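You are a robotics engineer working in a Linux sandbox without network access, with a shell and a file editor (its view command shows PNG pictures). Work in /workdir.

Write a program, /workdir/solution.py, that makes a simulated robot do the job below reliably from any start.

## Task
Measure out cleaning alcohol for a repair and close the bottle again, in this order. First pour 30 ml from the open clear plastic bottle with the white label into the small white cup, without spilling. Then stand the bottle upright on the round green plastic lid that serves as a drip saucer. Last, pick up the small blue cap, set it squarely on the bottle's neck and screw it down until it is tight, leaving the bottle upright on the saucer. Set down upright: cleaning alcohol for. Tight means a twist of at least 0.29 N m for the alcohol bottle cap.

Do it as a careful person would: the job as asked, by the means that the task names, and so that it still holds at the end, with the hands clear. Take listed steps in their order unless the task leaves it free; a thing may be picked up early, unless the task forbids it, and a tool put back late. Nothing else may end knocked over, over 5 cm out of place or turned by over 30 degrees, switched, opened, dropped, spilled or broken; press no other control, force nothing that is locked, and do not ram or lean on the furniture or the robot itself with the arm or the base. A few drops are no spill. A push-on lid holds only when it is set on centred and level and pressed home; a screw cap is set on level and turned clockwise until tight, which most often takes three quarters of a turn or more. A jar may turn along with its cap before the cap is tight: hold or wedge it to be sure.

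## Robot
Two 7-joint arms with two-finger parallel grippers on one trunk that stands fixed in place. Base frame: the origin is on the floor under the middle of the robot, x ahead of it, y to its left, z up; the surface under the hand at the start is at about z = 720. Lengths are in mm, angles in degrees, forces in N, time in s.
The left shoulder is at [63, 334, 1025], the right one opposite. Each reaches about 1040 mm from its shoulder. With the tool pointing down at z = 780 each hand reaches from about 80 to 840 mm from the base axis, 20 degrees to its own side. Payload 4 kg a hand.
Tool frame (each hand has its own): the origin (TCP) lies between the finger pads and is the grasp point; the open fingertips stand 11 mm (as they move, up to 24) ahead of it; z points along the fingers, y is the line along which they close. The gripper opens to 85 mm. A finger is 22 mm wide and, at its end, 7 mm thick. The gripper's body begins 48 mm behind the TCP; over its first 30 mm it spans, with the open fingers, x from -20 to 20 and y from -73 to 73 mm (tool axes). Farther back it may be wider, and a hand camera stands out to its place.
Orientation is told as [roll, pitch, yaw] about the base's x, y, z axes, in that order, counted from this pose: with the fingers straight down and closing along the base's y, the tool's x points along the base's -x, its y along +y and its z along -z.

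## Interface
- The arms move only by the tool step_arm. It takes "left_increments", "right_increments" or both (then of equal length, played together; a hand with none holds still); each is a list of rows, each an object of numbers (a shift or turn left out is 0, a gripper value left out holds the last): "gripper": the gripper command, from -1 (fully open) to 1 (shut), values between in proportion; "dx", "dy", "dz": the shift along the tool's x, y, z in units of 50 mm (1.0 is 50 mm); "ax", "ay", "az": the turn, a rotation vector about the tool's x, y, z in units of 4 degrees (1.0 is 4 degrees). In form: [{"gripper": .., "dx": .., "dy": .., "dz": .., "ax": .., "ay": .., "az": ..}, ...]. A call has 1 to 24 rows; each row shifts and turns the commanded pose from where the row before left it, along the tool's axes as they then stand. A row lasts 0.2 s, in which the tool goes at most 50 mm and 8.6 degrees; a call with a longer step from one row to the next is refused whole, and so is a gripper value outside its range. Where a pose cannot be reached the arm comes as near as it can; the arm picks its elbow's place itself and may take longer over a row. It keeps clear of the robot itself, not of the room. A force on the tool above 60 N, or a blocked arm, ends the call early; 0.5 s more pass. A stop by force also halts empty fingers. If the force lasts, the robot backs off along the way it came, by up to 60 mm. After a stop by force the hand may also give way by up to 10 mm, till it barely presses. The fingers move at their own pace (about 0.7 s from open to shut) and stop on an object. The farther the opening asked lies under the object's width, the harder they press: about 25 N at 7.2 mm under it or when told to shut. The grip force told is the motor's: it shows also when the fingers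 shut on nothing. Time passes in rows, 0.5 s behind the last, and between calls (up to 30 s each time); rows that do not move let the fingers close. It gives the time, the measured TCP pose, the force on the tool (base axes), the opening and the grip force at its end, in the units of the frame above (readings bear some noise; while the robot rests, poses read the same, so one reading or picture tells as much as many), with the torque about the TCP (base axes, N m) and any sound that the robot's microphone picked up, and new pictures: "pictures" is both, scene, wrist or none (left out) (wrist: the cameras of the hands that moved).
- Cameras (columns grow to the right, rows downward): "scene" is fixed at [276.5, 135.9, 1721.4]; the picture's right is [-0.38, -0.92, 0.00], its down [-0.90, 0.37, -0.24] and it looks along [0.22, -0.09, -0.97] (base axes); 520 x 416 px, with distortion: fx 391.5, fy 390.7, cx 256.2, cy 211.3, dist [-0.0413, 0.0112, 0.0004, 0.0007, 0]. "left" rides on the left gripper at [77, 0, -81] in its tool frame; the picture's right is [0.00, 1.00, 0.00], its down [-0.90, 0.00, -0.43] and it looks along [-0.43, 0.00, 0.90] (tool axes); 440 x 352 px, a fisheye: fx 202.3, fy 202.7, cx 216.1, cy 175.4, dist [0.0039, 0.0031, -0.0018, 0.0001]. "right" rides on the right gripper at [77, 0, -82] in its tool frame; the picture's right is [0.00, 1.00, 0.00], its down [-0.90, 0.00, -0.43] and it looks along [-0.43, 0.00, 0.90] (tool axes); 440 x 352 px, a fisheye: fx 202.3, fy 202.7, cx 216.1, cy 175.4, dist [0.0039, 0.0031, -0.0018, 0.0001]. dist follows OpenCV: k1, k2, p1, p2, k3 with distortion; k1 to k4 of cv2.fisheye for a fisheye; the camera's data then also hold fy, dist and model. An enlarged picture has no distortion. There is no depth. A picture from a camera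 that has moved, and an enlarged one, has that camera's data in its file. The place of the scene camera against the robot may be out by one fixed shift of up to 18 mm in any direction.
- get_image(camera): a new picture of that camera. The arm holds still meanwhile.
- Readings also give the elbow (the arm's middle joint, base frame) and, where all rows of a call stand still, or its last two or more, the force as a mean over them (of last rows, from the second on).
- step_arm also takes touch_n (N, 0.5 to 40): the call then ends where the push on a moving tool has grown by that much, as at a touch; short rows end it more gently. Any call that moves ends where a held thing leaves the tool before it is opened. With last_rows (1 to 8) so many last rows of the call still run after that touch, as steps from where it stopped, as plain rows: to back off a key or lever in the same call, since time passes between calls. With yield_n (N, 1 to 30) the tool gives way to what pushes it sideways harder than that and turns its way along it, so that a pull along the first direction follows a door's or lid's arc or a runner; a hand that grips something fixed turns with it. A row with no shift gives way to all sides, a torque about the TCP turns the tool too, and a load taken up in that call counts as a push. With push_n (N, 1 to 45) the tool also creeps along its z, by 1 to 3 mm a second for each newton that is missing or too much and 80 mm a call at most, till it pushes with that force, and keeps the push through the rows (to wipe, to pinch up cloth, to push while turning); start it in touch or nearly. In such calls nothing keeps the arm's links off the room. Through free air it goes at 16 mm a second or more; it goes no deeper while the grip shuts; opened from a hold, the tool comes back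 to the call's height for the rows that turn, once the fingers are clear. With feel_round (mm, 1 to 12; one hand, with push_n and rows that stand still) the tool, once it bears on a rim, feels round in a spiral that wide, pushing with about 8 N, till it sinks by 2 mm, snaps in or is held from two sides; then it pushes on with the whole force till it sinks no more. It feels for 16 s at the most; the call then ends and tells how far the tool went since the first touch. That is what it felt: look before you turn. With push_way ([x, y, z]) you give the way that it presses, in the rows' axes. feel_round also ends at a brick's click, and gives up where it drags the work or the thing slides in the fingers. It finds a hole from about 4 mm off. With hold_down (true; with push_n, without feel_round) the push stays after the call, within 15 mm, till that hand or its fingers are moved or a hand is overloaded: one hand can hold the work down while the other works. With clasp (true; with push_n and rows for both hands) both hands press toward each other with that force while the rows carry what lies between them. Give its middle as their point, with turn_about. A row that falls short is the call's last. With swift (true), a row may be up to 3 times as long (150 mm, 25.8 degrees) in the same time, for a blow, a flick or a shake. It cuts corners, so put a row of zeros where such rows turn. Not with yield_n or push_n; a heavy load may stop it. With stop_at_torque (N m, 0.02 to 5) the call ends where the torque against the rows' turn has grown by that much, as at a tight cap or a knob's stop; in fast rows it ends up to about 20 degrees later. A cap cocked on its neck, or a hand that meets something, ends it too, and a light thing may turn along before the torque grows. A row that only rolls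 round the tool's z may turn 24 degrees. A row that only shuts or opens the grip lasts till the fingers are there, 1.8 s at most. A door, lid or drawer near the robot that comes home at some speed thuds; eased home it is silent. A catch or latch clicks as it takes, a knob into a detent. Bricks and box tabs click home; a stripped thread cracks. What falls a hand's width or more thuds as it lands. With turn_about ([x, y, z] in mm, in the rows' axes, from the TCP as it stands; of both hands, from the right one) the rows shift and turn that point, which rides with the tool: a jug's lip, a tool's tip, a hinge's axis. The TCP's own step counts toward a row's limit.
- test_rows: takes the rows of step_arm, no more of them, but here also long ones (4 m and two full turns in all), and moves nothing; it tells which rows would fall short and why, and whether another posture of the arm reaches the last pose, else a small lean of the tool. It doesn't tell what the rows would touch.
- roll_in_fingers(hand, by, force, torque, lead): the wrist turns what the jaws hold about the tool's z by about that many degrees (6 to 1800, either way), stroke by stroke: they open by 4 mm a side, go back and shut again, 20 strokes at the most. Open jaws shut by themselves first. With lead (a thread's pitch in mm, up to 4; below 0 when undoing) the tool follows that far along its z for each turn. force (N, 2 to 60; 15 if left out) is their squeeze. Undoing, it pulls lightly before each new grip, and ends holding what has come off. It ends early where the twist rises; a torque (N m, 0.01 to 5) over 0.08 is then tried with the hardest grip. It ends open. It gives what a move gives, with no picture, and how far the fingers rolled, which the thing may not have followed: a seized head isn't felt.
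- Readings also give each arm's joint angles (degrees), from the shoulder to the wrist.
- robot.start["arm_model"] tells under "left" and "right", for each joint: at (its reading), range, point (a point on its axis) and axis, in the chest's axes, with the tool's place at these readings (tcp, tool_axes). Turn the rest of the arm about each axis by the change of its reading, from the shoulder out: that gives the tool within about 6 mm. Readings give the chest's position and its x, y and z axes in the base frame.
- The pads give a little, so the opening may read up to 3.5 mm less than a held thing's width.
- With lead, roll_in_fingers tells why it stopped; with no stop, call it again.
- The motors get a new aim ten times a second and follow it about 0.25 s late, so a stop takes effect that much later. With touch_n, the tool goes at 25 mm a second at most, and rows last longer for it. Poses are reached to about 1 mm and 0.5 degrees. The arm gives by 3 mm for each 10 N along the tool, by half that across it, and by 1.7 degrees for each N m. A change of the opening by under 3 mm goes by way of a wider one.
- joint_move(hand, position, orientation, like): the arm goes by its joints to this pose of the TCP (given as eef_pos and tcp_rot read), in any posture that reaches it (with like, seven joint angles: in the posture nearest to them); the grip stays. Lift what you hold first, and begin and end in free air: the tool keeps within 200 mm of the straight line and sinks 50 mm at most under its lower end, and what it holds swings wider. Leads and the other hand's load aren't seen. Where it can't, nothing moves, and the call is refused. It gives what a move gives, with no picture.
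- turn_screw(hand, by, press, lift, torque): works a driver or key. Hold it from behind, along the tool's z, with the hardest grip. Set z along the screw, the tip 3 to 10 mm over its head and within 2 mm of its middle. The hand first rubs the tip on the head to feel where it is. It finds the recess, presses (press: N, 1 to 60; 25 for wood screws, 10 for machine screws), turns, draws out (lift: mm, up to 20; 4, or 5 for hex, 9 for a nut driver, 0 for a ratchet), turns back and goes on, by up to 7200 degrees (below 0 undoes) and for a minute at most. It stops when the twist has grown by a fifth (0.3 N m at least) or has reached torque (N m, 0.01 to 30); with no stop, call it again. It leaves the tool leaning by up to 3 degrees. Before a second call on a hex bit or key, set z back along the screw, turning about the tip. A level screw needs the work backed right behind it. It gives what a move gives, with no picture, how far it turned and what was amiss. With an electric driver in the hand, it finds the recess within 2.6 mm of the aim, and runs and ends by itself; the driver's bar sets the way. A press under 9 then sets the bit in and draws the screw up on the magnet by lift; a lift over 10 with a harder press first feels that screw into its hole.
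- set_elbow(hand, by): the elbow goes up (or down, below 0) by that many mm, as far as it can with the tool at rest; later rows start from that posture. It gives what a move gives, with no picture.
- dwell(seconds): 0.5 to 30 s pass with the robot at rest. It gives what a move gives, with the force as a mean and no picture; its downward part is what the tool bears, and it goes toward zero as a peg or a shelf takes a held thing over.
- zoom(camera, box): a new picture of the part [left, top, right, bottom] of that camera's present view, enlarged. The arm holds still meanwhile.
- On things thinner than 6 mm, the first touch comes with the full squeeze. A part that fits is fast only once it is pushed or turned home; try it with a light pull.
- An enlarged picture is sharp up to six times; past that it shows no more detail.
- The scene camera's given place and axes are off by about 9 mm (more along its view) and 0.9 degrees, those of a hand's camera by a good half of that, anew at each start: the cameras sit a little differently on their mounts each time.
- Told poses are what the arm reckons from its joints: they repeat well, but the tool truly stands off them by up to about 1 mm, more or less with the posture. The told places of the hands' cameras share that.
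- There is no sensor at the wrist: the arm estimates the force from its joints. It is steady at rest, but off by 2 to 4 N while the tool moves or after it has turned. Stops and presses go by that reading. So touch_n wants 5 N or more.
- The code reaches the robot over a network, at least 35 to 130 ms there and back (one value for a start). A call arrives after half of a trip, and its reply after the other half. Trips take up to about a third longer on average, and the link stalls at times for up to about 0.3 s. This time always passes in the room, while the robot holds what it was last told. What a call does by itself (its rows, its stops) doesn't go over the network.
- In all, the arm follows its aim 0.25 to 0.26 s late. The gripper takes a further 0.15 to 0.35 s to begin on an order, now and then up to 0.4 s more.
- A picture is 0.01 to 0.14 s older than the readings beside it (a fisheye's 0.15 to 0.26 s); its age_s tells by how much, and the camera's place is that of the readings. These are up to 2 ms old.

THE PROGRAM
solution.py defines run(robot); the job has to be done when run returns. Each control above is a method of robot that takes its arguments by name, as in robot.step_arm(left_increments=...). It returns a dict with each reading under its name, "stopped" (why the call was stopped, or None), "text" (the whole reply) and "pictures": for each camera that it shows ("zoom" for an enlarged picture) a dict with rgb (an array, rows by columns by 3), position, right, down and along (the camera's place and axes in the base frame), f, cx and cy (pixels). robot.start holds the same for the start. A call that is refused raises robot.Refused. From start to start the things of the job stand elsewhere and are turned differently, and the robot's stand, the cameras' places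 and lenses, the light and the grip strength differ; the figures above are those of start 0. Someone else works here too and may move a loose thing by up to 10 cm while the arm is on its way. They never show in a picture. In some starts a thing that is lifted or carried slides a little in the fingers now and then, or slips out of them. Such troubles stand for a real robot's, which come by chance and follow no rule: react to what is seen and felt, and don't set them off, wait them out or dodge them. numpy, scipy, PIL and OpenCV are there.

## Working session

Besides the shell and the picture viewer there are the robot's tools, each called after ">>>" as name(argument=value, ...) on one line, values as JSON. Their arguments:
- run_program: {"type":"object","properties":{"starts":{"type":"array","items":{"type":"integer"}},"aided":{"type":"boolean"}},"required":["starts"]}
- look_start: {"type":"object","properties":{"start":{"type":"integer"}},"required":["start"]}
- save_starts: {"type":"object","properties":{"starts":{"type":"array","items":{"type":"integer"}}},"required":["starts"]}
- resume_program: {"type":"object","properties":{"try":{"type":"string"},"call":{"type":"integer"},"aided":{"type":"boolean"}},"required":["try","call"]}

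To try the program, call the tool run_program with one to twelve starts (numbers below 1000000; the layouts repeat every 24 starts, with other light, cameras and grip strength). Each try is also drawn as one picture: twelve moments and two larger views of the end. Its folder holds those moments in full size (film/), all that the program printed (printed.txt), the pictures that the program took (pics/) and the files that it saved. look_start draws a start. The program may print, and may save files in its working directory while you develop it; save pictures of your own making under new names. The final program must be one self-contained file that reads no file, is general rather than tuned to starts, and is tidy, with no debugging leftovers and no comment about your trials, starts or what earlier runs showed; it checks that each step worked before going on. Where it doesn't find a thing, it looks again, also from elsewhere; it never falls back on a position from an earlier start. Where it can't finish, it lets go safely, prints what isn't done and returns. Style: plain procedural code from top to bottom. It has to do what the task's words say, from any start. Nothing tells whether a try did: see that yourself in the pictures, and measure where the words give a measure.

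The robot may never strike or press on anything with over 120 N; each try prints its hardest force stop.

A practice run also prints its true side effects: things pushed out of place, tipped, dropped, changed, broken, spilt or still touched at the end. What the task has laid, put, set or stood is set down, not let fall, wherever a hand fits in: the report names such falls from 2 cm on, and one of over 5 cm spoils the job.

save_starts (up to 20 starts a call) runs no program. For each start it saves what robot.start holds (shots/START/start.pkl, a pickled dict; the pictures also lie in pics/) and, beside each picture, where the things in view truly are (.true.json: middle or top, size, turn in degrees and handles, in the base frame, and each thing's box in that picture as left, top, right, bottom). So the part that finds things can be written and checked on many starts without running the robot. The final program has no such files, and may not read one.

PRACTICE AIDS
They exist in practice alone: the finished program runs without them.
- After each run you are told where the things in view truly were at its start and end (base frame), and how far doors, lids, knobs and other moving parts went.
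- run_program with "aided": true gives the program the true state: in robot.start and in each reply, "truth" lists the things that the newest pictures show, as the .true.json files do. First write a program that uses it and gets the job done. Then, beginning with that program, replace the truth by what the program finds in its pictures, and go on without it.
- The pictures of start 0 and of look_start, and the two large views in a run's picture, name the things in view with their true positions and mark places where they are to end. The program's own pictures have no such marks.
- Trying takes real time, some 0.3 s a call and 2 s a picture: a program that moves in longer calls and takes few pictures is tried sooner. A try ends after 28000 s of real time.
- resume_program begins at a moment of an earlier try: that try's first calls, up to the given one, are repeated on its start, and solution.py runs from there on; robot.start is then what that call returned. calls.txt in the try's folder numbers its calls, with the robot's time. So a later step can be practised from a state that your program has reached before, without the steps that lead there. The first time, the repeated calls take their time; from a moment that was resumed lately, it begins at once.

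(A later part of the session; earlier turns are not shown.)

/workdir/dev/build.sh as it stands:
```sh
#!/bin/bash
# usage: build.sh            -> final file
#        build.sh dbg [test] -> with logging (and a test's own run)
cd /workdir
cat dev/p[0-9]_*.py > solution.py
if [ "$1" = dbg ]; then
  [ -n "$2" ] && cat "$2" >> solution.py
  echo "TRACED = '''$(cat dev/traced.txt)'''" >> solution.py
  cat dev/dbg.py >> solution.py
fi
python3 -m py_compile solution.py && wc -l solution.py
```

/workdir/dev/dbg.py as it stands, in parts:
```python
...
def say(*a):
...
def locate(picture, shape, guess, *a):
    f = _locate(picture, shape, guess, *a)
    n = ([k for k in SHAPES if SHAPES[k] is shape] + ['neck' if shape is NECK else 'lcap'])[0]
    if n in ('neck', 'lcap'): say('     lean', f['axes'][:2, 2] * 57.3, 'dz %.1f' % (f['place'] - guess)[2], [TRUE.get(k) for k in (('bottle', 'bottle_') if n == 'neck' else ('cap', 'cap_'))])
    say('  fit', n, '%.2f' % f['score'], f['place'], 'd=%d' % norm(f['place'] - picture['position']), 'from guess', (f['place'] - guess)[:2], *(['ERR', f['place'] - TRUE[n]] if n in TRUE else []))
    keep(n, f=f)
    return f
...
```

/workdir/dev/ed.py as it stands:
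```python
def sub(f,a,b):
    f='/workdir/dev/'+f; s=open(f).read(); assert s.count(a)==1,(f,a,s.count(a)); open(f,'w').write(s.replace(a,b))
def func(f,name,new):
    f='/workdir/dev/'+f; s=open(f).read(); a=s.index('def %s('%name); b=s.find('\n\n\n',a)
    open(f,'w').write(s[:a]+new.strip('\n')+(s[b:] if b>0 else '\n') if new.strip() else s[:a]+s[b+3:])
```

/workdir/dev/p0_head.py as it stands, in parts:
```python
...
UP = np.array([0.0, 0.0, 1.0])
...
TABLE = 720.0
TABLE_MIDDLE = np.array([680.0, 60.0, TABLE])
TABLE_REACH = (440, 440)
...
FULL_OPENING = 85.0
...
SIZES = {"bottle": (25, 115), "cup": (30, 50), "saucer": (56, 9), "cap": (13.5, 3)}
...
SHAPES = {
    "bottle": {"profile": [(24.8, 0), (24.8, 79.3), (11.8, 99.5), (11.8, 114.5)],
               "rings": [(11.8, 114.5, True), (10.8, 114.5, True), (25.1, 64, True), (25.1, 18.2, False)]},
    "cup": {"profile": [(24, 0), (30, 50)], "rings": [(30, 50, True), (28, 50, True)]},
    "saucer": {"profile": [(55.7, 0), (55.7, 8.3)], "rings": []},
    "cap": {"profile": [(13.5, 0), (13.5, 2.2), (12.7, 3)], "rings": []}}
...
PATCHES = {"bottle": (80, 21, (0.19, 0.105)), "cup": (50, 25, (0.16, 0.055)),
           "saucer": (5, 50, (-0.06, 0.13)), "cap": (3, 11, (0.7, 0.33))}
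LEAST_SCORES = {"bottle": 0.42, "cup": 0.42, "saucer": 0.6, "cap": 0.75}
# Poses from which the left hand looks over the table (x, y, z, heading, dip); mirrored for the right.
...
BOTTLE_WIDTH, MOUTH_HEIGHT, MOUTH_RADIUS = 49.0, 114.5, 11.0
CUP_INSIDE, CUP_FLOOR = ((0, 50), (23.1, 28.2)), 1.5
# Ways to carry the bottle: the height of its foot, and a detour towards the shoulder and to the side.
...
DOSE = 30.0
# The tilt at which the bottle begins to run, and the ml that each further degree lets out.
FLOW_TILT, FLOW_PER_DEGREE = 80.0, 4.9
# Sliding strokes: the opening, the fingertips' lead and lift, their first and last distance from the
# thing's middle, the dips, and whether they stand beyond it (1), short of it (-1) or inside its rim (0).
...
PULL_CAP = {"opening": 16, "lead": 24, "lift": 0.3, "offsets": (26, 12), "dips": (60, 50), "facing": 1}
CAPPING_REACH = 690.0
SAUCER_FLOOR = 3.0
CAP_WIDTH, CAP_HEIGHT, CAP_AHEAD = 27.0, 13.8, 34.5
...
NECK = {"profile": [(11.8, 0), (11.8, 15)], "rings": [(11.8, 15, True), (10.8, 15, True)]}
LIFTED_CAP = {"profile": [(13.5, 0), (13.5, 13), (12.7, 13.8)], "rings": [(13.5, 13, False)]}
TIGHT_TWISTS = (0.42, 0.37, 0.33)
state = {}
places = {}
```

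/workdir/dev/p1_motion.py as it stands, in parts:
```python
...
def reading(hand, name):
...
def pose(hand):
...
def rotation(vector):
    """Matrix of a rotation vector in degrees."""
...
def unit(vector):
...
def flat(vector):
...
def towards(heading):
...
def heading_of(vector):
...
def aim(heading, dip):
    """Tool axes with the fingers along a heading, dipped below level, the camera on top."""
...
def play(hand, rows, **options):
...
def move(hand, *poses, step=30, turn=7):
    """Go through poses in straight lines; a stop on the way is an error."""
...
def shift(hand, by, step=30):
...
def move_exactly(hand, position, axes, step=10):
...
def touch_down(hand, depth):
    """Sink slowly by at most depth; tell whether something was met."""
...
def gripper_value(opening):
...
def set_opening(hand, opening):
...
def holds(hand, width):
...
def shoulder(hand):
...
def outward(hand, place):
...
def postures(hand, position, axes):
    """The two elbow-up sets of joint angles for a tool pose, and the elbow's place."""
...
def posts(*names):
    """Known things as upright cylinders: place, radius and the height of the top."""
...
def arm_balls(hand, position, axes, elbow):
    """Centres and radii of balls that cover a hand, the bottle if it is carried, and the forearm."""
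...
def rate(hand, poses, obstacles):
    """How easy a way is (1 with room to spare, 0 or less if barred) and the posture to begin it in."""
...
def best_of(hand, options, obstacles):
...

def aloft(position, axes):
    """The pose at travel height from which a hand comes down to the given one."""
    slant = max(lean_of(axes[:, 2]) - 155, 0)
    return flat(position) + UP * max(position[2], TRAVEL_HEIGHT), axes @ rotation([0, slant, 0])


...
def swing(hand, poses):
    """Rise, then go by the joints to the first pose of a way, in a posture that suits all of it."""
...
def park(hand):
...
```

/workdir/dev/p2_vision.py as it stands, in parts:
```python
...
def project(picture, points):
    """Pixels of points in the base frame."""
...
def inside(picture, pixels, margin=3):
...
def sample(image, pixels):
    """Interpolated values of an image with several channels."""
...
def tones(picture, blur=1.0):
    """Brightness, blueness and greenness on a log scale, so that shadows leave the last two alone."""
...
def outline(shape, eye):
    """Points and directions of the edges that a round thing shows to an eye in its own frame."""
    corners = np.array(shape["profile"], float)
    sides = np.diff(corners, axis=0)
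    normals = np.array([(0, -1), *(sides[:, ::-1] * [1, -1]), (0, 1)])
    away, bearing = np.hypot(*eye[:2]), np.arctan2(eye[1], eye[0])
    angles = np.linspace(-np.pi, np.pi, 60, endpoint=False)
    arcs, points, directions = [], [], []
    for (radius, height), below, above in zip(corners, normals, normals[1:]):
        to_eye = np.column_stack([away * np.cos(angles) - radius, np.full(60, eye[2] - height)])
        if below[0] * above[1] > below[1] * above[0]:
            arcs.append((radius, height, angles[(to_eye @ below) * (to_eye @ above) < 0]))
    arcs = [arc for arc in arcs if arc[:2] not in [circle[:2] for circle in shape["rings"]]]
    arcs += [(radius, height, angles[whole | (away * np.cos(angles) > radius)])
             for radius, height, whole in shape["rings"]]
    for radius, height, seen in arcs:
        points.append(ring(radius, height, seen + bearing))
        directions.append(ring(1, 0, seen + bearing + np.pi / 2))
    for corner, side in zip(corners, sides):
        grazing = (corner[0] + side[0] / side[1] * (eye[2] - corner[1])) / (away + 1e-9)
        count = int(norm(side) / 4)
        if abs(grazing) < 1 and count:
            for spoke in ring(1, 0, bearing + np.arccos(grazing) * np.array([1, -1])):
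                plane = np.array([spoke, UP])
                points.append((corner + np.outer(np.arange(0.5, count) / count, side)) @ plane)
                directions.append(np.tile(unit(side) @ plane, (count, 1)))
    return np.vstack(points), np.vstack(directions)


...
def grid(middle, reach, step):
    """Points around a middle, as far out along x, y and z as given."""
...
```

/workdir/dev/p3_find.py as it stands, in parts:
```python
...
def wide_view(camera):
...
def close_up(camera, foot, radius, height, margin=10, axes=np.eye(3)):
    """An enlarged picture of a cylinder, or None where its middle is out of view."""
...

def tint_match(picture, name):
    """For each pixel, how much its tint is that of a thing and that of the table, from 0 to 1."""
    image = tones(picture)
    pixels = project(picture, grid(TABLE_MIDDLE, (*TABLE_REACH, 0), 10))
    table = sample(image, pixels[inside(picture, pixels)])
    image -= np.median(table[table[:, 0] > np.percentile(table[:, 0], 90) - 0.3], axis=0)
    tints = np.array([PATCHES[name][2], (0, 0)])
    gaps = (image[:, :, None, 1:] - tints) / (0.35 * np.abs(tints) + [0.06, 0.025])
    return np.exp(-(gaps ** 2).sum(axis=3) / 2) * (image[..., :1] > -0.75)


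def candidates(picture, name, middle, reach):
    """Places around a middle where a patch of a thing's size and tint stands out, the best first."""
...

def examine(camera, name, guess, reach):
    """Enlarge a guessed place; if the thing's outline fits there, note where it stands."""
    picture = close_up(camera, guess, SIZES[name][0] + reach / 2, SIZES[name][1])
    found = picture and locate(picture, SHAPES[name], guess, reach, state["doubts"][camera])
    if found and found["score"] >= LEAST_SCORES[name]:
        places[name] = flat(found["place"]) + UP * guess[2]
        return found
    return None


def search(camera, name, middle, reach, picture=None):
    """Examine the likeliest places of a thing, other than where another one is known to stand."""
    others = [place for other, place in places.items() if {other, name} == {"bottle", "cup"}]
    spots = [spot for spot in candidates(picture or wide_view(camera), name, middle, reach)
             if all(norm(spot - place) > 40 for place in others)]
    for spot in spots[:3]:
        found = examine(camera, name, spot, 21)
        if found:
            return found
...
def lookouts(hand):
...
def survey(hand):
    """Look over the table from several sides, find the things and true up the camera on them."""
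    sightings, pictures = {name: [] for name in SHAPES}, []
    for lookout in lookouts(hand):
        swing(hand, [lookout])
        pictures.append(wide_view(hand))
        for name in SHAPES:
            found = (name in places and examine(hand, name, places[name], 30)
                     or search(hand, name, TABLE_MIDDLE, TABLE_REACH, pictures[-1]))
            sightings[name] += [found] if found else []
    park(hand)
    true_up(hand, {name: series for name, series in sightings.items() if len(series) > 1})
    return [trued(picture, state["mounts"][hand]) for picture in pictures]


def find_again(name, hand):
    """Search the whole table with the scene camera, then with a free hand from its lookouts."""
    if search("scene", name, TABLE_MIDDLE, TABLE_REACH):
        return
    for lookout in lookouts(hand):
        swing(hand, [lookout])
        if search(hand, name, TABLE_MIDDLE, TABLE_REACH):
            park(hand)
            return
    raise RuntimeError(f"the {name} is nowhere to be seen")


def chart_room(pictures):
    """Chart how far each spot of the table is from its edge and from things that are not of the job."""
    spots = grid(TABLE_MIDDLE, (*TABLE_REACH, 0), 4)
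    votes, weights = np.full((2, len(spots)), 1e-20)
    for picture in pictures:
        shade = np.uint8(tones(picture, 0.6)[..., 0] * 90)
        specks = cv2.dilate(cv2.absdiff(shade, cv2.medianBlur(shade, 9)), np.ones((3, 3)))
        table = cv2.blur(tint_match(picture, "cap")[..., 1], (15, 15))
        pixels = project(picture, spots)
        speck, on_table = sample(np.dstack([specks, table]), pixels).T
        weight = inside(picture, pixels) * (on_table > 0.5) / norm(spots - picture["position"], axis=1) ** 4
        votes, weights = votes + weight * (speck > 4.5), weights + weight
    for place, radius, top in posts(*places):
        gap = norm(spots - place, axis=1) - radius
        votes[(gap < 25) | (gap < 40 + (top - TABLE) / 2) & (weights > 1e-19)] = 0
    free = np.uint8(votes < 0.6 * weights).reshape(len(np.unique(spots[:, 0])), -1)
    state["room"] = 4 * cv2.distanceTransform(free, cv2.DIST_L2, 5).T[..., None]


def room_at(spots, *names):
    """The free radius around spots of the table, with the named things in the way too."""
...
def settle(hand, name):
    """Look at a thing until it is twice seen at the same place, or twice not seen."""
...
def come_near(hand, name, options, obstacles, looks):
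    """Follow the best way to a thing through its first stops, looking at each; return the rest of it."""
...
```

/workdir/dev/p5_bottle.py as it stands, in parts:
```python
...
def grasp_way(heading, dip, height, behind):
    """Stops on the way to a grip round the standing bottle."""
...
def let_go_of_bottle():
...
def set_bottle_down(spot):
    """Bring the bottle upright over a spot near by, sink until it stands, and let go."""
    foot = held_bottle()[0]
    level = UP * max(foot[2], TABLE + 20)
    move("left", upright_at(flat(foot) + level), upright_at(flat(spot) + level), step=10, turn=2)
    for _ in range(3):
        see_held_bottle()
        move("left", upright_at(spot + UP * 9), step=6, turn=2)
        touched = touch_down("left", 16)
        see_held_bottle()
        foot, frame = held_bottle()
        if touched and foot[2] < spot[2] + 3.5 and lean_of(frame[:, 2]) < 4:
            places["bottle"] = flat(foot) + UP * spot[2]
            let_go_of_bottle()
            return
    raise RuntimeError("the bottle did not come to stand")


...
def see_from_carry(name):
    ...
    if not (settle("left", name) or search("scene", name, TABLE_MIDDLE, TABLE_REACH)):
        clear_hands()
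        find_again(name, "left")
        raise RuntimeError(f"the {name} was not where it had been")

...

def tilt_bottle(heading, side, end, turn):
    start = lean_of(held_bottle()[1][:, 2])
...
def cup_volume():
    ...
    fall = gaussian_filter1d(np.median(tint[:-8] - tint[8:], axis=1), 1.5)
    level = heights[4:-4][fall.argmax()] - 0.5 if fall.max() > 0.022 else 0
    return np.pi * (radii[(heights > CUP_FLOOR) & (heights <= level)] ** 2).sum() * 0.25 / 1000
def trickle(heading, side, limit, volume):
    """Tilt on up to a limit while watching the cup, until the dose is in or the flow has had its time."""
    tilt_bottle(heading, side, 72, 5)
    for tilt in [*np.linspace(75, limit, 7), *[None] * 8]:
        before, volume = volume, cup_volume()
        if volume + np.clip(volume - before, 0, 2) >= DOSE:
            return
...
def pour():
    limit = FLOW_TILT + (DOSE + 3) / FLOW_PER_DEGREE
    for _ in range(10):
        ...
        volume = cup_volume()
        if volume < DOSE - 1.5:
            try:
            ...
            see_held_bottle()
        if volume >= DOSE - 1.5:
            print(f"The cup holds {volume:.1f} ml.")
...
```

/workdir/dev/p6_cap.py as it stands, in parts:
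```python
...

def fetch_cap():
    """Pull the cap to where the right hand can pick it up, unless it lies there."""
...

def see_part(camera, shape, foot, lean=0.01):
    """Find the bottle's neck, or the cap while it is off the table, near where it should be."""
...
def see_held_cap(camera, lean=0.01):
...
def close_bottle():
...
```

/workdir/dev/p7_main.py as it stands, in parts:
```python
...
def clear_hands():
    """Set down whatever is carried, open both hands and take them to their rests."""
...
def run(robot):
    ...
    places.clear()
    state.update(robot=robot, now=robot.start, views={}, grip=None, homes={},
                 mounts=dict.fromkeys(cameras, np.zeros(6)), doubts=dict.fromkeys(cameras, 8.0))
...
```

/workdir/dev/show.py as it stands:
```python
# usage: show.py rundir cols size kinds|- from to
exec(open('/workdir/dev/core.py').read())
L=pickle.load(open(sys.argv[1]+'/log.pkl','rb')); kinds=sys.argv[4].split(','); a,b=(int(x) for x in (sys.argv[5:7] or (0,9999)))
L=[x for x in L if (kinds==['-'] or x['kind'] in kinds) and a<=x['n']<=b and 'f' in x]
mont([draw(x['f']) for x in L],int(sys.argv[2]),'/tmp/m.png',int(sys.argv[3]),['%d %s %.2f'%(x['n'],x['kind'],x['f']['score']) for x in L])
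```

```bash
cd /workdir && tail -12 runs/018_start0/calls.txt; cat > dev/t5.py <<'E'
def st(n):
    say(n, [reading('right',k) for k in ('eef_pos','tcp_rot','opening','grasp_force','force')])
def run(robot):
    cameras = ("scene", "left", "right")
    state.update(robot=robot, now=robot.start, views={}, grip=None, mounts={c: np.zeros(6) for c in cameras}, doubts={c: 1.5 for c in cameras})
    state['mounts']['right']=np.array([.8,1.2,-2.9,-.08,.29,.08]); state['mounts']['left']=np.array([1.2,-.2,3.4,.06,.8,.2])
    wide_view('right'); wide_view('left'); st('start')
    see_held_cap('right')
    p,a=pose('right')
    for k in range(3):
        for d in ([60,0,0],[0,-60,0],[-60,60,0]):
            shift('right',np.array(d,float),step=20); st('moved')
        see_held_cap('right')
    move('right',(p,rotation(UP*60)@a),(p,a)); st('turned'); see_held_cap('right')


E
dev/build.sh dbg dev/t5.py
```

```text
304 294.4 s step_arm
305 294.5 s test_rows
306 295.2 s step_arm
307 295.2 s test_rows
308 296.0 s step_arm
309 296.0 s test_rows
310 298.8 s step_arm
311 302.3 s step_arm
312 302.4 s test_rows
313 303.7 s step_arm
314 303.7 s test_rows
315 306.6 s step_arm
1317 solution.py
```

>>> resume_program(try="018_start0", call=313, aided=true)

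```text
start 0: the program ran to its end; ended at 308 s after 9 calls; force stops 0; side effects: dish was pushed out of place; alcohol is still touched; picture: runs/019_start0/film.png
truly, at the start (base frame, mm): cleaning alcohol bottle middle [400.0, 193.0, 777.0], turned 6.0 degrees; parts washing cup middle [651.0, 241.0, 745.0], turned -153.0 degrees; green plastic lid middle [748.0, 26.0, 724.0], turned 176.0 degrees; alcohol bottle cap middle [550.0, -105.0, 721.0], turned 90.0 degrees; blackened fuse middle [550.0, -255.0, 723.0], turned 100.0 degrees; glass fuse middle [500.0, -255.0, 723.0], turned 100.0 degrees; dusting brush middle [548.0, -415.0, 724.0], turned 10.0 degrees
truly, at the end (base frame, mm): cleaning alcohol bottle middle [659.0, -50.0, 780.0], turned 50.0 degrees; parts washing cup middle [651.0, 241.0, 745.0], turned -153.0 degrees; green plastic lid middle [658.0, -51.0, 724.0], turned 173.0 degrees; alcohol bottle cap middle [572.0, -131.0, 721.0], turned 88.0 degrees; blackened fuse middle [550.0, -255.0, 723.0], turned 100.0 degrees; glass fuse middle [500.0, -255.0, 723.0], turned 100.0 degrees; dusting brush middle [548.0, -415.0, 724.0], turned 10.0 degrees; tool drawer middle [456.0, -340.0, 556.0], slid to 0.0 (shut 0.0, open 280.0); grey 9 V battery middle [578.0, -500.0, 728.0], turned -180.0 degrees; spares drawer middle [456.0, 220.0, 556.0], slid to 0.0 (shut 0.0, open 280.0); blue 9 V battery middle [578.0, -540.0, 728.0], turned -180.0 degrees
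truly, parts that move: spares drawer slides from 0 (shut) to 280 (open) mm: 0 at the start, 0 to 0 on the way, 0 at the end; tool drawer slides from 0 (shut) to 280 (open) mm: 0 at the start, 0 to 0 on the way, 0 at the end
Traceback (most recent call last):
  File "solution.py", line 1313, in run
    _run(robot)
    ~~~~^^^^^^^
  File "solution.py", line 1243, in run
    shift('right',np.array(d,float),step=20); st('moved')
    ~~~~~^^^^^^^^^^^^^^^^^^^^^^^^^^^^^^^^^^^
  File "solution.py", line 168, in shift
    move(hand, (position + by, axes), step=step)
    ~~~~^^^^^^^^^^^^^^^^^^^^^^^^^^^^^^^^^^^^^^^^
  File "solution.py", line 163, in move
    raise RuntimeError(stopped)
RuntimeError: stopped in row 5 (right hand): the held thing left the tool; the commanded pose is now the measured one
```

```bash
cd /workdir && grep -v "File\|~~\|^   " runs/019_start0/log.txt | cut -c1-200; python3 dev/show.py runs/019_start0 1 600 -
```

```text
[2 304s] start [[550.4, -104.3, 754.6], [0.1, 0.1, -122.6], 27.2, 11.5, [-0.2, -0.1, -2.6]]
[3 304s]      lean [0. 0.] dz 2.2 [array([ 549., -106.,  731.]), (89.0, 0)]
[3 304s]   fit lcap 0.88 [ 549.7 -104.9  722.3] d=139 from guess [-0.8 -0.6]
[5 305s] moved [[608.9, -104.4, 753.9], [0.0, 0.1, -122.7], 27.2, 12.4, [-0.4, 0.4, -1.3]]
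[7 306s] moved [[609.9, -164.8, 755.1], [0.1, 0.2, -122.7], 27.2, 11.5, [-0.2, 1.0, -0.5]]
[9 308s] stopped: step_arm stopped in row 5 (right hand): the held thing left the tool; the commanded pose is now the measured one
[9 308s] Traceback (most recent call last):
RuntimeError: stopped in row 5 (right hand): the held thing left the tool; the commanded pose is now the measured one

[9 308s] END {'bottle': array([659., -50., 723.]), 'bottle_': (50.0, 0), 'cup': array([651., 241., 720.]), 'cup_': (-153.0, 0), 'saucer': array([658., -51., 720.]), 'saucer_': (173.0, 0), 'cap': array
```

View /tmp/m.png

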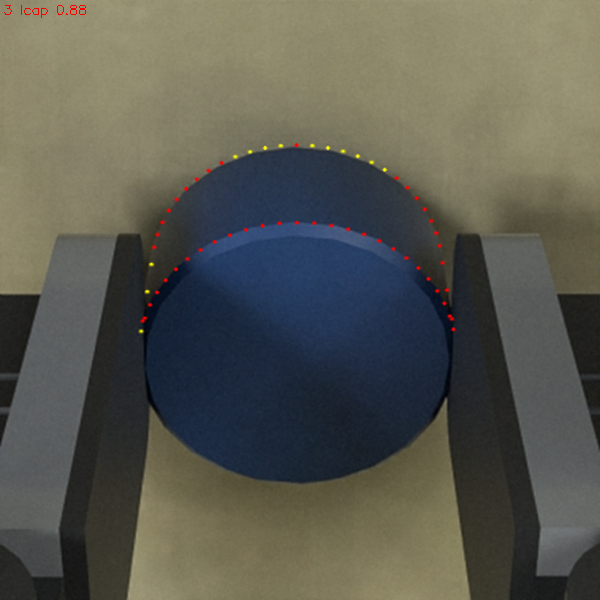

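```bash
cd /workdir && python3 - <<'E'
exec(open('/workdir/dev/ed.py').read())
sub('p2_vision.py','''    arcs = [arc for arc in arcs if arc[:2] not in [circle[:2] for circle in shape["rings"]]]''','''    arcs = [arc for arc in arcs if (*arc[:2], True) not in shape["rings"]]''')
sub('t5.py','''    see_held_cap('right')
    p,a''','''    play('right',[{}]*5+[{'gripper':1}]+[{}]*6,push_n=7); st('pinched')
    shift('right',UP*12,step=4); st('lifted')
    see_held_cap('right')
    p,a''')
E
dev/build.sh dbg dev/t5.py
```

```text
1319 solution.py
```

>>> resume_program(try="018_start0", call=310, aided=true)

```text
start 0: the program ran to its end; ended at 308 s after 12 calls; force stops 0; side effects: dish was pushed out of place; alcohol is still touched; picture: runs/020_start0/film.png
truly, at the start (base frame, mm): cleaning alcohol bottle middle [400.0, 193.0, 777.0], turned 6.0 degrees; parts washing cup middle [651.0, 241.0, 745.0], turned -153.0 degrees; green plastic lid middle [748.0, 26.0, 724.0], turned 176.0 degrees; alcohol bottle cap middle [550.0, -105.0, 721.0], turned 90.0 degrees; blackened fuse middle [550.0, -255.0, 723.0], turned 100.0 degrees; glass fuse middle [500.0, -255.0, 723.0], turned 100.0 degrees; dusting brush middle [548.0, -415.0, 724.0], turned 10.0 degrees
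truly, at the end (base frame, mm): cleaning alcohol bottle middle [659.0, -50.0, 780.0], turned 50.0 degrees; parts washing cup middle [651.0, 241.0, 745.0], turned -153.0 degrees; green plastic lid middle [658.0, -51.0, 724.0], turned 173.0 degrees; alcohol bottle cap middle [558.0, -115.0, 721.0], turned 83.0 degrees; blackened fuse middle [550.0, -255.0, 723.0], turned 100.0 degrees; dusting brush middle [548.0, -415.0, 724.0], turned 10.0 degrees; tool drawer middle [456.0, -340.0, 556.0], slid to 0.0 (shut 0.0, open 280.0); grey 9 V battery middle [578.0, -500.0, 728.0], turned -180.0 degrees; spares drawer middle [456.0, 220.0, 556.0], slid to 0.0 (shut 0.0, open 280.0); blue 9 V battery middle [578.0, -540.0, 728.0], turned -180.0 degrees
truly, parts that move: spares drawer slides from 0 (shut) to 280 (open) mm: 0 at the start, 0 to 0 on the way, 0 at the end; tool drawer slides from 0 (shut) to 280 (open) mm: 0 at the start, 0 to 0 on the way, 0 at the end
Traceback (most recent call last):
  File "solution.py", line 1315, in run
    _run(robot)
    ~~~~^^^^^^^
  File "solution.py", line 1245, in run
    shift('right',np.array(d,float),step=20); st('moved')
    ~~~~~^^^^^^^^^^^^^^^^^^^^^^^^^^^^^^^^^^^
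  File "solution.py", line 168, in shift
    move(hand, (position + by, axes), step=step)
    ~~~~^^^^^^^^^^^^^^^^^^^^^^^^^^^^^^^^^^^^^^^^
  File "solution.py", line 163, in move
    raise RuntimeError(stopped)
RuntimeError: stopped in row 5 (right hand): the held thing left the tool; the commanded pose is now the measured one
```

```bash
cd /workdir && grep -v "File\|~~\|^   " runs/020_start0/log.txt | cut -c1-200
```

```text
[2 299s] start [[551.4, -103.7, 743.2], [-0.1, 0.2, -122.1], 34.8, 0.1, [-1.4, 1.0, 0.8]]
[3 302s] pinched [[552.2, -103.1, 743.8], [0.0, 0.3, -122.1], 27.6, 25.5, [-1.4, 1.0, 6.9]]
[5 304s] lifted [[550.8, -103.9, 751.9], [0.0, 0.2, -122.1], 27.6, 24.6, [-0.5, -0.2, -2.3]]
[6 304s]      lean [-0.  0.] dz -1.9 [array([ 549., -106.,  728.]), (90.0, 3)]
[6 304s]   fit lcap 0.68 [ 547.6 -108.4  715.5] d=145 from guess [-3.2 -4.6]
[8 305s] moved [[611.4, -103.7, 752.7], [0.0, 0.2, -122.1], 27.6, 25.1, [-1.3, 0.5, -0.9]]
[10 306s] moved [[610.9, -163.6, 752.3], [0.1, 0.2, -122.1], 27.6, 25.5, [0.1, -0.3, -0.8]]
[12 308s] stopped: step_arm stopped in row 5 (right hand): the held thing left the tool; the commanded pose is now the measured one
[12 308s] Traceback (most recent call last):
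RuntimeError: stopped in row 5 (right hand): the held thing left the tool; the commanded pose is now the measured one

[12 308s] END {'bottle': array([659., -50., 723.]), 'bottle_': (50.0, 0), 'cup': array([651., 241., 720.]), 'cup_': (-153.0, 0), 'saucer': array([658., -51., 720.]), 'saucer_': (173.0, 0), 'cap': arra
```

```bash
cd /workdir && python3 - <<'E'
exec(open('/workdir/dev/ed.py').read())
sub('p0_head.py','CUP_INSIDE, CUP_FLOOR = ((0, 50), (23.1, 28.2)), 1.5','CUP_INSIDE, CUP_FLOOR = ((0, 50), (22, 28)), 2.0')
sub('p0_head.py','FLOW_TILT, FLOW_PER_DEGREE = 80.0, 4.9','FLOW_TILT, FLOW_PER_DEGREE = 80.2, 4.75')
s=open('/workdir/dev/p0_head.py').read(); a=s.index('# Sliding strokes'); b=s.index('CAPPING_REACH')
sub('p0_head.py',s[a:b],'''# Strokes that slide the saucer, from inside its rim or from behind: the opening, the fingertips' lead
# and lift, their first and last distance from the saucer's middle, and the dips of the hand.
PULL = {"opening": 14, "lead": 24, "lift": 1.5, "offsets": (25, 46), "dips": (55, 45)}
PUSH = {"opening": 85, "lead": 11, "lift": 3.0, "offsets": (55, 38), "dips": (35, 50)}
''')
sub('p0_head.py','TIGHT_TWISTS','UPTURNED_CAP = {"profile": [(13.5, 0), (13.5, 13.8)], "rings": []}\nTIGHT_TWISTS')
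sub('p0_head.py','"saucer": 0.6, "cap"','"saucer": 0.5, "cap"')
sub('p5_bottle.py','[fall.argmax()] - 0.5 if','[fall.argmax()] if')
sub('p5_bottle.py','(DOSE + 3) / FLOW','(DOSE + 1) / FLOW')
sub('p5_bottle.py','''    tilt_bottle(heading, side, 72, 5)
''','''    # A rippling surface reads about 2 ml low.
    enough = max(DOSE - 2, volume + 1.5)
    tilt_bottle(heading, side, 72, 5)
''')
sub('p5_bottle.py','0, 2) >= DOSE:','0, 2) >= enough:')
sub('p5_bottle.py','if volume < DOSE - 1.5','if volume < DOSE - 2')
sub('p5_bottle.py','if volume >= DOSE - 1.5','if volume >= DOSE - 2')
sub('p5_bottle.py','find_again(name, "left")','find_again(name)')
sub('p7_main.py','find_again(name, "left")','find_again(name)')
sub('p7_main.py','homes={}','home=None, upturned=False')
sub('p3_find.py','''            park(hand)
            find_again(name, hand)
''','''            break
''')
func('p3_find.py','find_again','''
def find_again(name):
    """Search the whole table from the lookouts of both hands, and last with the scene camera."""
    for hand in ("right", "left") if name == "cap" else ("left", "right"):
        for lookout in lookouts(hand):
            swing(hand, [lookout])
            found = (name in places and examine(hand, name, places[name], 15)
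                     or search(hand, name, TABLE_MIDDLE, TABLE_REACH))
            if found:
                break
        park(hand)
        if found:
            return
    if not search("scene", name, TABLE_MIDDLE, TABLE_REACH):
        raise RuntimeError(f"the {name} is nowhere to be seen")
''')
func('p3_find.py','examine','''
def examine(camera, name, guess, reach):
    """Enlarge a guessed place; if the thing's outline fits there, note where it stands."""
    picture = close_up(camera, guess, SIZES[name][0] + reach / 2, SIZES[name][1])
    if not picture:
        return None
    found = locate(picture, SHAPES[name], guess, reach, state["doubts"][camera])
    other = locate(picture, UPTURNED_CAP, guess, reach, state["doubts"][camera]) if name == "cap" else found
    lead = other["score"] - found["score"]
    found = other if lead > 0.04 else found
    if found["score"] < LEAST_SCORES[name]:
        return None
    if abs(lead) > 0.04:
        state["upturned"] = lead > 0
    raised = name != "saucer" and "saucer" in places and norm(flat(found["place"] - places["saucer"])) < 45
    places[name] = flat(found["place"]) + UP * (TABLE + SAUCER_FLOOR * raised)
    return found
''')
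func('p3_find.py','tint_match','''
def tint_match(picture, name):
    """For each pixel, how much its tint is that of a thing, and that of what it may stand on."""
    image = tones(picture)
    pixels = project(picture, grid(TABLE_MIDDLE, (*TABLE_REACH, 0), 10))
    table = sample(image, pixels[inside(picture, pixels)])
    image -= np.median(table[table[:, 0] > np.percentile(table[:, 0], 90) - 0.3], axis=0)
    tints = np.array([PATCHES[name][2], (0, 0), (0, 0) if name == "saucer" else PATCHES["saucer"][2]])
    gaps = (image[:, :, None, 1:] - tints) / (0.35 * np.abs(tints) + [0.06, 0.025])
    match = np.exp(-(gaps ** 2).sum(axis=3) / 2) * (image[..., :1] > (-1.1 if name == "cap" else -0.75))
    return np.dstack([match[..., 0], match[..., 1:].max(axis=2)])
''')
sub('p3_find.py','tint_match(picture, "cap")[..., 1]','tint_match(picture, "saucer")[..., 1]')
E
cat > dev/p4_slide.py <<'E'
# ---------------------------------------------------------------- sliding the saucer into reach and back

def next_stops(goals, others):
    """The ends of the first legs of the saucer's best routes, of one or two legs, to any of some goals."""
    start, radius = places["saucer"], SIZES["saucer"][0]
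    stops = np.vstack([goals, grid((start + goals.mean(axis=0)) / 2, (200, 200, 0), 50)])
    stops = stops[norm(stops - start, axis=1) > 15, None]
    room = np.minimum(*(room_at(np.linspace(ends, stops, 21)[1:], *others).min(axis=0) for ends in (start, goals)))
    rest = norm(goals - stops, axis=2)
    costs = norm(stops - start, axis=2) + rest + 150 * (rest > 0) + 15 * np.maximum(radius + 25 - room, 0)
    costs = np.where(room > radius, costs, np.inf).min(axis=1)
    return [stops[i, 0] for i in np.argsort(costs)[:24:4] if np.isfinite(costs[i])]


def sliding_options(stroke, goals, others, hand):
    start = places["saucer"]
    for rank, stop in enumerate(next_stops(goals, others)):
        travel = unit(stop - start)
        for turn in range(-70, 71, 10):
            heading = outward(hand, (start + stop) / 2) + turn
            side = travel if stroke is PULL else -towards(heading)
            slant = 1 - abs(towards(heading) @ travel) if stroke is PULL else 12 * (1 + side @ travel)
            for extra, dip in enumerate(stroke["dips"] if slant <= 1 else ()):
                axes = aim(heading, dip)
                first, last = (place + side * offset - axes @ [-11, 0, stroke["lead"]]
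                               for place, offset in zip((start, stop), stroke["offsets"]))
                away = UP * 80 - towards(heading) * 50
                way = [(position, axes) for position in
                       (first + away, first + UP * 20, first + UP * 3, last + UP * 3, last + away)]
                yield rank / 8 + abs(turn) / 300 + (slant + extra) / 3, [aloft(*way[0]), *way]


def slide_saucer(stroke, goals, others):
    """Slide the saucer with the fingertips, by one leg of its route to one of some goals."""
    options, obstacles = partial(sliding_options, stroke, goals, others), partial(posts, *others)
    hand = handiest(options, obstacles(), "slide the saucer")
    set_opening(hand, stroke["opening"])
    _, first, last, away = (position for position, _ in come_near(hand, "saucer", options, obstacles, 2))
    if state["home"] is None:
        state["home"] = places["saucer"]
    if not touch_down(hand, 27) or abs(pose(hand)[0][2] - first[2] + 2) > 5:
        raise RuntimeError("the fingertips did not come down at the saucer")
    say("touch", pose(hand)[0] - first)
    position, axes = pose(hand)
    position += UP * stroke["lift"]
    travel = unit(last - first)
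    move(hand, (position, axes), (position + travel * 25, axes), step=3)
    places["saucer"] = places["saucer"] + last - first - travel * np.ptp(stroke["offsets"])
    move(hand, (position + last - first, axes), step=6)
    shift(hand, UP * 20 - travel * 12, step=6)
    move(hand, (away, axes), step=15)
    set_opening(hand, FULL_OPENING)
    if not settle(hand, "saucer"):
        raise RuntimeError("the saucer is not where it was slid to")
    park(hand)


def capping_reach(spots):
    return norm(flat(spots - shoulder("right")), axis=-1)


def fetch_saucer():
    """Pull the saucer to where the right hand can stand upright over it, unless it lies there."""
    others = ("bottle", "cup", "cap")
    for _ in range(4):
        if capping_reach(places["saucer"]) < CAPPING_REACH:
            return
        spots = grid(TABLE_MIDDLE, (220, 300, 0), 20)
        roomy = (room_at(spots, *others) > 85) & (room_at(spots, "cup", "cap") > 105)
        slide_saucer(PULL, spots[roomy & (capping_reach(spots) < CAPPING_REACH - 20)], others)
    raise RuntimeError("the saucer did not come within reach")


def return_saucer():
    """Push the saucer, with the closed bottle on it, back to where it lay."""
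    for _ in range(4):
        if state["home"] is None or norm(places["saucer"] - state["home"]) < 25:
            return
        spots = grid(state["home"], (12, 12, 0), 12)
        merits = np.minimum(room_at(spots, "cup"), 75) - 0.1 * norm(spots - state["home"], axis=1)
        slide_saucer(PUSH, spots[[merits.argmax()]], ["cup"])
    raise RuntimeError("the saucer did not get back to its place")


E
python3 - <<'E'
exec(open('/workdir/dev/ed.py').read())
sub('p1_motion.py','def aloft(','''def handiest(options, obstacles, purpose):
    """The hand that has the cheapest of some options free."""
    offers = {hand: best_of(hand, options(hand), obstacles) for hand in ("right", "left")}
    if not any(offers.values()):
        raise RuntimeError(f"there is no free way to {purpose}")
    return min((hand for hand in offers if offers[hand]), key=lambda hand: offers[hand][0])


def aloft(''')
s=open('/workdir/dev/p6_cap.py').read(); b=s.index('def see_part')
sub('p6_cap.py',s[:b],'''# ---------------------------------------------------------------- fetching the cap

def pinch_pose(place, heading, dip):
    """The hand's pose with the lowest part of the fingertips at a place."""
    axes = aim(heading, dip)
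    return place - axes @ [10 * np.sign(dip - 90), 0, 23], axes


def pinch_way(heading, dip):
    """Stops on the way down to a pinch of the cap."""
    grip, axes = pinch_pose(places["cap"], heading, dip)
    stops = [(grip + UP * 20 - axes[:, 2] * 70, axes), (grip + UP * 14, axes), (grip, axes)]
    return [aloft(*stops[0]), *stops]


def pinch_cap(hand, options, obstacles):
    """Pinch the cap, lift it a little and return the rest of the chosen way."""
    _, (grip, axes), *onward = come_near(hand, "cap", options, obstacles, 2)
    set_opening(hand, 35)
    move_exactly(hand, grip + UP * 10, axes)
    if not touch_down(hand, 17):
        raise RuntimeError("the fingertips did not come down beside the cap")
    say("touch", pose(hand)[0] - grip)
    play(hand, [{}] * 5 + [{"gripper": gripper_value(CAP_WIDTH - 4)}] + [{}] * 6,
         push_n=7, push_way=(-UP @ axes).tolist())
    say("pinched", pose(hand)[0] - grip, reading(hand, "opening"), reading(hand, "grasp_force"))
    shift(hand, UP * 15, step=4)
    if not holds(hand, CAP_WIDTH):
        raise RuntimeError("the fingers did not get hold of the cap")
    return onward


def lay_cap_down(hand):
    if not touch_down(hand, 23):
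        raise RuntimeError("the cap did not come down on the table")
    shift(hand, UP * 1.5)
    set_opening(hand, 45)
    shift(hand, UP * 30, step=8)


def relaying_options(hand):
    """Ways to take the cap to a roomy spot; an upturned one is there tipped beyond upright."""
    spots = grid(TABLE_MIDDLE, (260, 300, 0), 20)
    room = np.minimum(room_at(spots) + 50, room_at(spots, "bottle", "cup", "saucer"))
    costs = (norm(spots - places["cap"], axis=1) + 8 * np.maximum(125 - room, 0)
             + 8 * np.maximum(np.abs(capping_reach(spots) - 550) - 110, 0))
    turn_over = state["upturned"] and room_at(places["cap"], "saucer") > 20
    for rank, spot in enumerate(spots[np.argsort(costs)[:30:10]]):
        ahead = outward(hand, spot)
        for turn in range(-150, 151, 30):
            heading = outward(hand, places["cap"]) + turn
            cost = rank / 5 + abs(turn) / 300 + (hand == "left") / 3
            way = [pinch_pose(places["cap"] + UP * 15, heading, 55), pinch_pose(spot + UP * 15, ahead, 55)]
            yield cost + 2, [*pinch_way(heading, 55), *way, pinch_pose(spot + UP * 90, ahead, 80)]
            for aside in (-140, -90, 90, 140) if turn_over else ():
                way = [pinch_pose(places["cap"] + UP * 15, heading, 30), pinch_pose(spot + UP * 22, ahead, 60),
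                       *(pinch_pose(spot + UP * height, ahead + aside, dip)
                         for height, dip in ((25, 90), (15, 135), (90, 90)))]
                yield cost + abs(aside) / 1000, [*pinch_way(heading, 30), *way]


def relay_cap():
    obstacles = partial(posts, "bottle", "cup")
    hand = handiest(relaying_options, obstacles(), "get at the cap")
    *way, lookout = pinch_cap(hand, relaying_options, obstacles)
    move(hand, *way, step=15)
    lay_cap_down(hand)
    places["cap"] = flat(lookout[0]) + UP * TABLE
    move(hand, lookout)
    set_opening(hand, FULL_OPENING)
    if not settle(hand, "cap"):
        raise RuntimeError("the cap is not where it was laid")
    park(hand)


def picking_options(holder, hand):
    """Ways to pick up the cap and bring it over the bottle, crosswise to the hand that holds that."""
    across = heading_of(holder[1][:, 2]) + 90
    offset = flat(places["cap"] - places["bottle"])
    over = [pinch_pose(places["bottle"] + UP * 160, across - turn, 90) for turn in (0, 100)]
    for turn in range(-150, 151, 30):
        for extra, near in enumerate((max(1 - 130 / norm(offset), 0), 0)):
            way = [pinch_pose(places["cap"] - offset * part + UP * height, across + turn, 90)
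                   for part, height in ((0, 15), (near, 15), (near, 160))]
            yield abs(turn) / 300 + extra / 3, [*pinch_way(across + turn, 90), *way, *over]


def around_holder(holder):
    """The obstacles for the right hand while the left one holds the bottle."""
    centres, radii = arm_balls("left", *holder, postures("left", *holder)[1])
    return posts("bottle", "cup") + list(zip(centres, radii, centres[:, 2] + radii))


def holding_options(hand):
    """Ways to take hold of the bottle on the saucer that leave room to pick up the cap."""
    for turn in range(-75, 76, 15):
        way = grasp_way(outward(hand, places["bottle"]) + turn, 8, 52, 10)
        ease = 1
        if "cap" in places:
            obstacles = around_holder(way[-1])
            pick = best_of("right", picking_options(way[-1], "right"), obstacles)
            ease = rate("right", pick[1], obstacles)[0] if pick else 0
        if ease > 0:
            yield abs(turn) / 200 - ease, way


def ready_cap():
    """Shift the cap, or turn it over, until it lies the right way up where it can be picked up."""
    for _ in range(5):
        if (not state["upturned"] and room_at(places["cap"], "saucer") > 30
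                and best_of("left", holding_options("left"), posts("cup"))):
            return
        relay_cap()
    raise RuntimeError("the cap did not come to lie ready")


def pick_up_cap():
    holder = pose("left")
    way = pinch_cap("right", partial(picking_options, holder), partial(around_holder, holder))
    if state["upturned"]:
        raise RuntimeError("the cap is upside down")
    move("right", *way[1:-1], step=20)


# ---------------------------------------------------------------- screwing the cap on

''')
sub('p6_cap.py','    fetch_cap()','    ready_cap()')
sub('dbg.py',"['neck' if shape is NECK else 'lcap']","['neck' if shape is NECK else 'ucap' if shape is UPTURNED_CAP else 'lcap']")
E
sed -i 's/ slide / slide_saucer /; s/fetch_cap/relay_cap ready_cap/; s/ tilt_bottle//; s/ touch_down//' dev/traced.txt
cat > dev/t5.py <<'E'
def begin(robot):
    cameras = ("scene", "left", "right")
    state.update(robot=robot, now=robot.start, views={}, grip=None, home=np.array([748.,25,720]), upturned=False, mounts={c: np.zeros(6) for c in cameras}, doubts={c: 1.5 for c in cameras})
    state['mounts']['right']=np.array([.8,1.2,-2.9,-.08,.29,.08]); state['mounts']['left']=np.array(MOUNT_LEFT); state['doubts']['scene']=8
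    places.update(bottle=np.array([659,-50.9,723]),saucer=np.array([659,-51.4,720]),cup=np.array([651.,241,720]),cap=np.array([550.6,-104,720]))
    G=grid(TABLE_MIDDLE,(*TABLE_REACH,0),4); state['room']=np.minimum(G[:,0]-320,norm(G-[525,-255,720],axis=1)-35).reshape(221,221).T[...,None]
    wide_view('right'); wide_view('left')
E
grep MOUNT runs/018_start0/log.txt
python3 - <<'E'
import re
m=re.findall(r'MOUNT left \[(.*?)\] \[(.*?)\]',open('/workdir/runs/018_start0/log.txt').read())[0]
v=[float(x) for x in m[0].split()]+[float(x)/10 for x in m[1].split()]
s=open('/workdir/dev/t5.py').read().replace('MOUNT_LEFT',str(v)); open('/workdir/dev/begin.py','w').write(s)
open('/workdir/dev/t5.py','w').write(s+'''def run(robot):
    begin(robot)
    set_opening('right',85); park('right'); let_go_of_bottle(); clear_hands()
    for l in lookouts('right'):
        swing('right',[l]); say('FOUND',bool(search('right','cap',TABLE_MIDDLE,TABLE_REACH)),state['upturned'])
    park('right')
    close_bottle()
    return_saucer()


''')
E
dev/build.sh dbg dev/t5.py
```

```text
[29 54s] MOUNT left [1.5 0.4 3.1] [1.1 8.  1.7] 0.1s
[61 94s] MOUNT right [ 0.8  1.2 -2.9] [-0.8  2.9  0.8] 0.1s
1405 solution.py
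```

>>> resume_program(try="018_start0", call=315, aided=true)

```text
start 0: the program ran to its end; ended at 363 s after 26 calls; force stops 0; side effects: dish was pushed out of place; picture: runs/021_start0/film.png
truly, at the start (base frame, mm): cleaning alcohol bottle middle [400.0, 193.0, 777.0], turned 6.0 degrees; parts washing cup middle [651.0, 241.0, 745.0], turned -153.0 degrees; green plastic lid middle [748.0, 26.0, 724.0], turned 176.0 degrees; alcohol bottle cap middle [550.0, -105.0, 721.0], turned 90.0 degrees; blackened fuse middle [550.0, -255.0, 723.0], turned 100.0 degrees; glass fuse middle [500.0, -255.0, 723.0], turned 100.0 degrees; dusting brush middle [548.0, -415.0, 724.0], turned 10.0 degrees
truly, at the end (base frame, mm): cleaning alcohol bottle middle [659.0, -50.0, 780.0], turned 50.0 degrees; parts washing cup middle [651.0, 241.0, 745.0], turned -153.0 degrees; green plastic lid middle [658.0, -51.0, 724.0], turned 173.0 degrees; dusting brush middle [548.0, -415.0, 724.0], turned 10.0 degrees; sorting tray middle [430.0, -540.0, 731.0], turned 90.0 degrees; grey 9 V battery middle [578.0, -500.0, 728.0], turned -180.0 degrees; blue 9 V battery middle [578.0, -540.0, 728.0], turned -180.0 degrees; glass fuse middle [500.0, -255.0, 723.0], turned 100.0 degrees; blackened fuse middle [550.0, -255.0, 723.0], turned 100.0 degrees
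truly, parts that move: tool drawer slides from 0 (shut) to 280 (open) mm: 0 at the start, 0 to 0 on the way, 0 at the end; spares drawer slides from 0 (shut) to 280 (open) mm: 0 at the start, 0 to 0 on the way, 0 at the end
] + TABLE_REACH) / 4)[..., 0]
           ~~~~~~^^^^^^^^^^^^^^^^^^^^^^^^^^^^^^^^^^^^^^^^^^^^^^^^^^^^^^^^^^^^^^^^^^^^
  File "solution.py", line 356, in sample
    return np.stack([map_coordinates(image[..., i], where, order=1, mode="nearest")
                     ~~~~~~~~~~~~~~~^^^^^^^^^^^^^^^^^^^^^^^^^^^^^^^^^^^^^^^^^^^^^^^
    raise RuntimeError('input and output rank must be > 0')
RuntimeError: input and output rank must be > 0
```

```bash
cd /workdir && grep -v "File\|~~\|^   " runs/021_start0/log.txt | cut -c1-150
```

```text
[10 320s] >> clear_hands
[14 332s] >> search right cap [680.  60. 720.]
[16 332s]   fit cap 0.99 [ 608.5 -115.2  723. ] d=428 from guess [-3.5 -3.2] ERR [-2.5 -1.2  3. ]
[16 332s]   fit ucap 0.69 [ 606.8 -115.6  715.3] d=435 from guess [-5.2 -3.6]
[16 332s] FOUND True False
[17 342s] >> search right cap [680.  60. 720.]
[19 342s]   fit cap 0.99 [ 608.5 -115.3  722.3] d=368 from guess [ 0.5 -3.3] ERR [-2.5 -1.3  2.3]
[19 342s]   fit ucap 0.64 [ 607.2 -116.9  714.9] d=374 from guess [-0.8 -4.9]
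[19 342s] FOUND True False
[20 350s] >> search right cap [680.  60. 720.]
[22 350s]   fit cap 0.99 [ 610.6 -114.8  723.9] d=354 from guess [-1.4 -2.8] ERR [-0.4 -0.8  3.9]
[22 350s]   fit ucap 0.68 [ 611.6 -114.9  715. ] d=362 from guess [-0.4 -2.9]
[22 350s] FOUND True False
[23 355s] >> search right cap [680.  60. 720.]
[25 355s]   fit cap 0.99 [ 608.6 -114.1  723.6] d=338 from guess [-3.4  1.9] ERR [-2.4 -0.1  3.6]
[25 355s]   fit ucap 0.83 [ 608.  -113.9  714.5] d=347 from guess [-4.   2.1]
[25 355s] FOUND True False
[26 363s] >> close_bottle
[26 363s] >> ready_cap
[26 363s] Traceback (most recent call last):
RuntimeError: input and output rank must be > 0

[26 363s] END {'bottle': array([659., -50., 723.]), 'bottle_': (50.0, 0), 'cup': array([651., 241., 720.]), 'cup_': (-153.0, 0), 'saucer': array([658.
```

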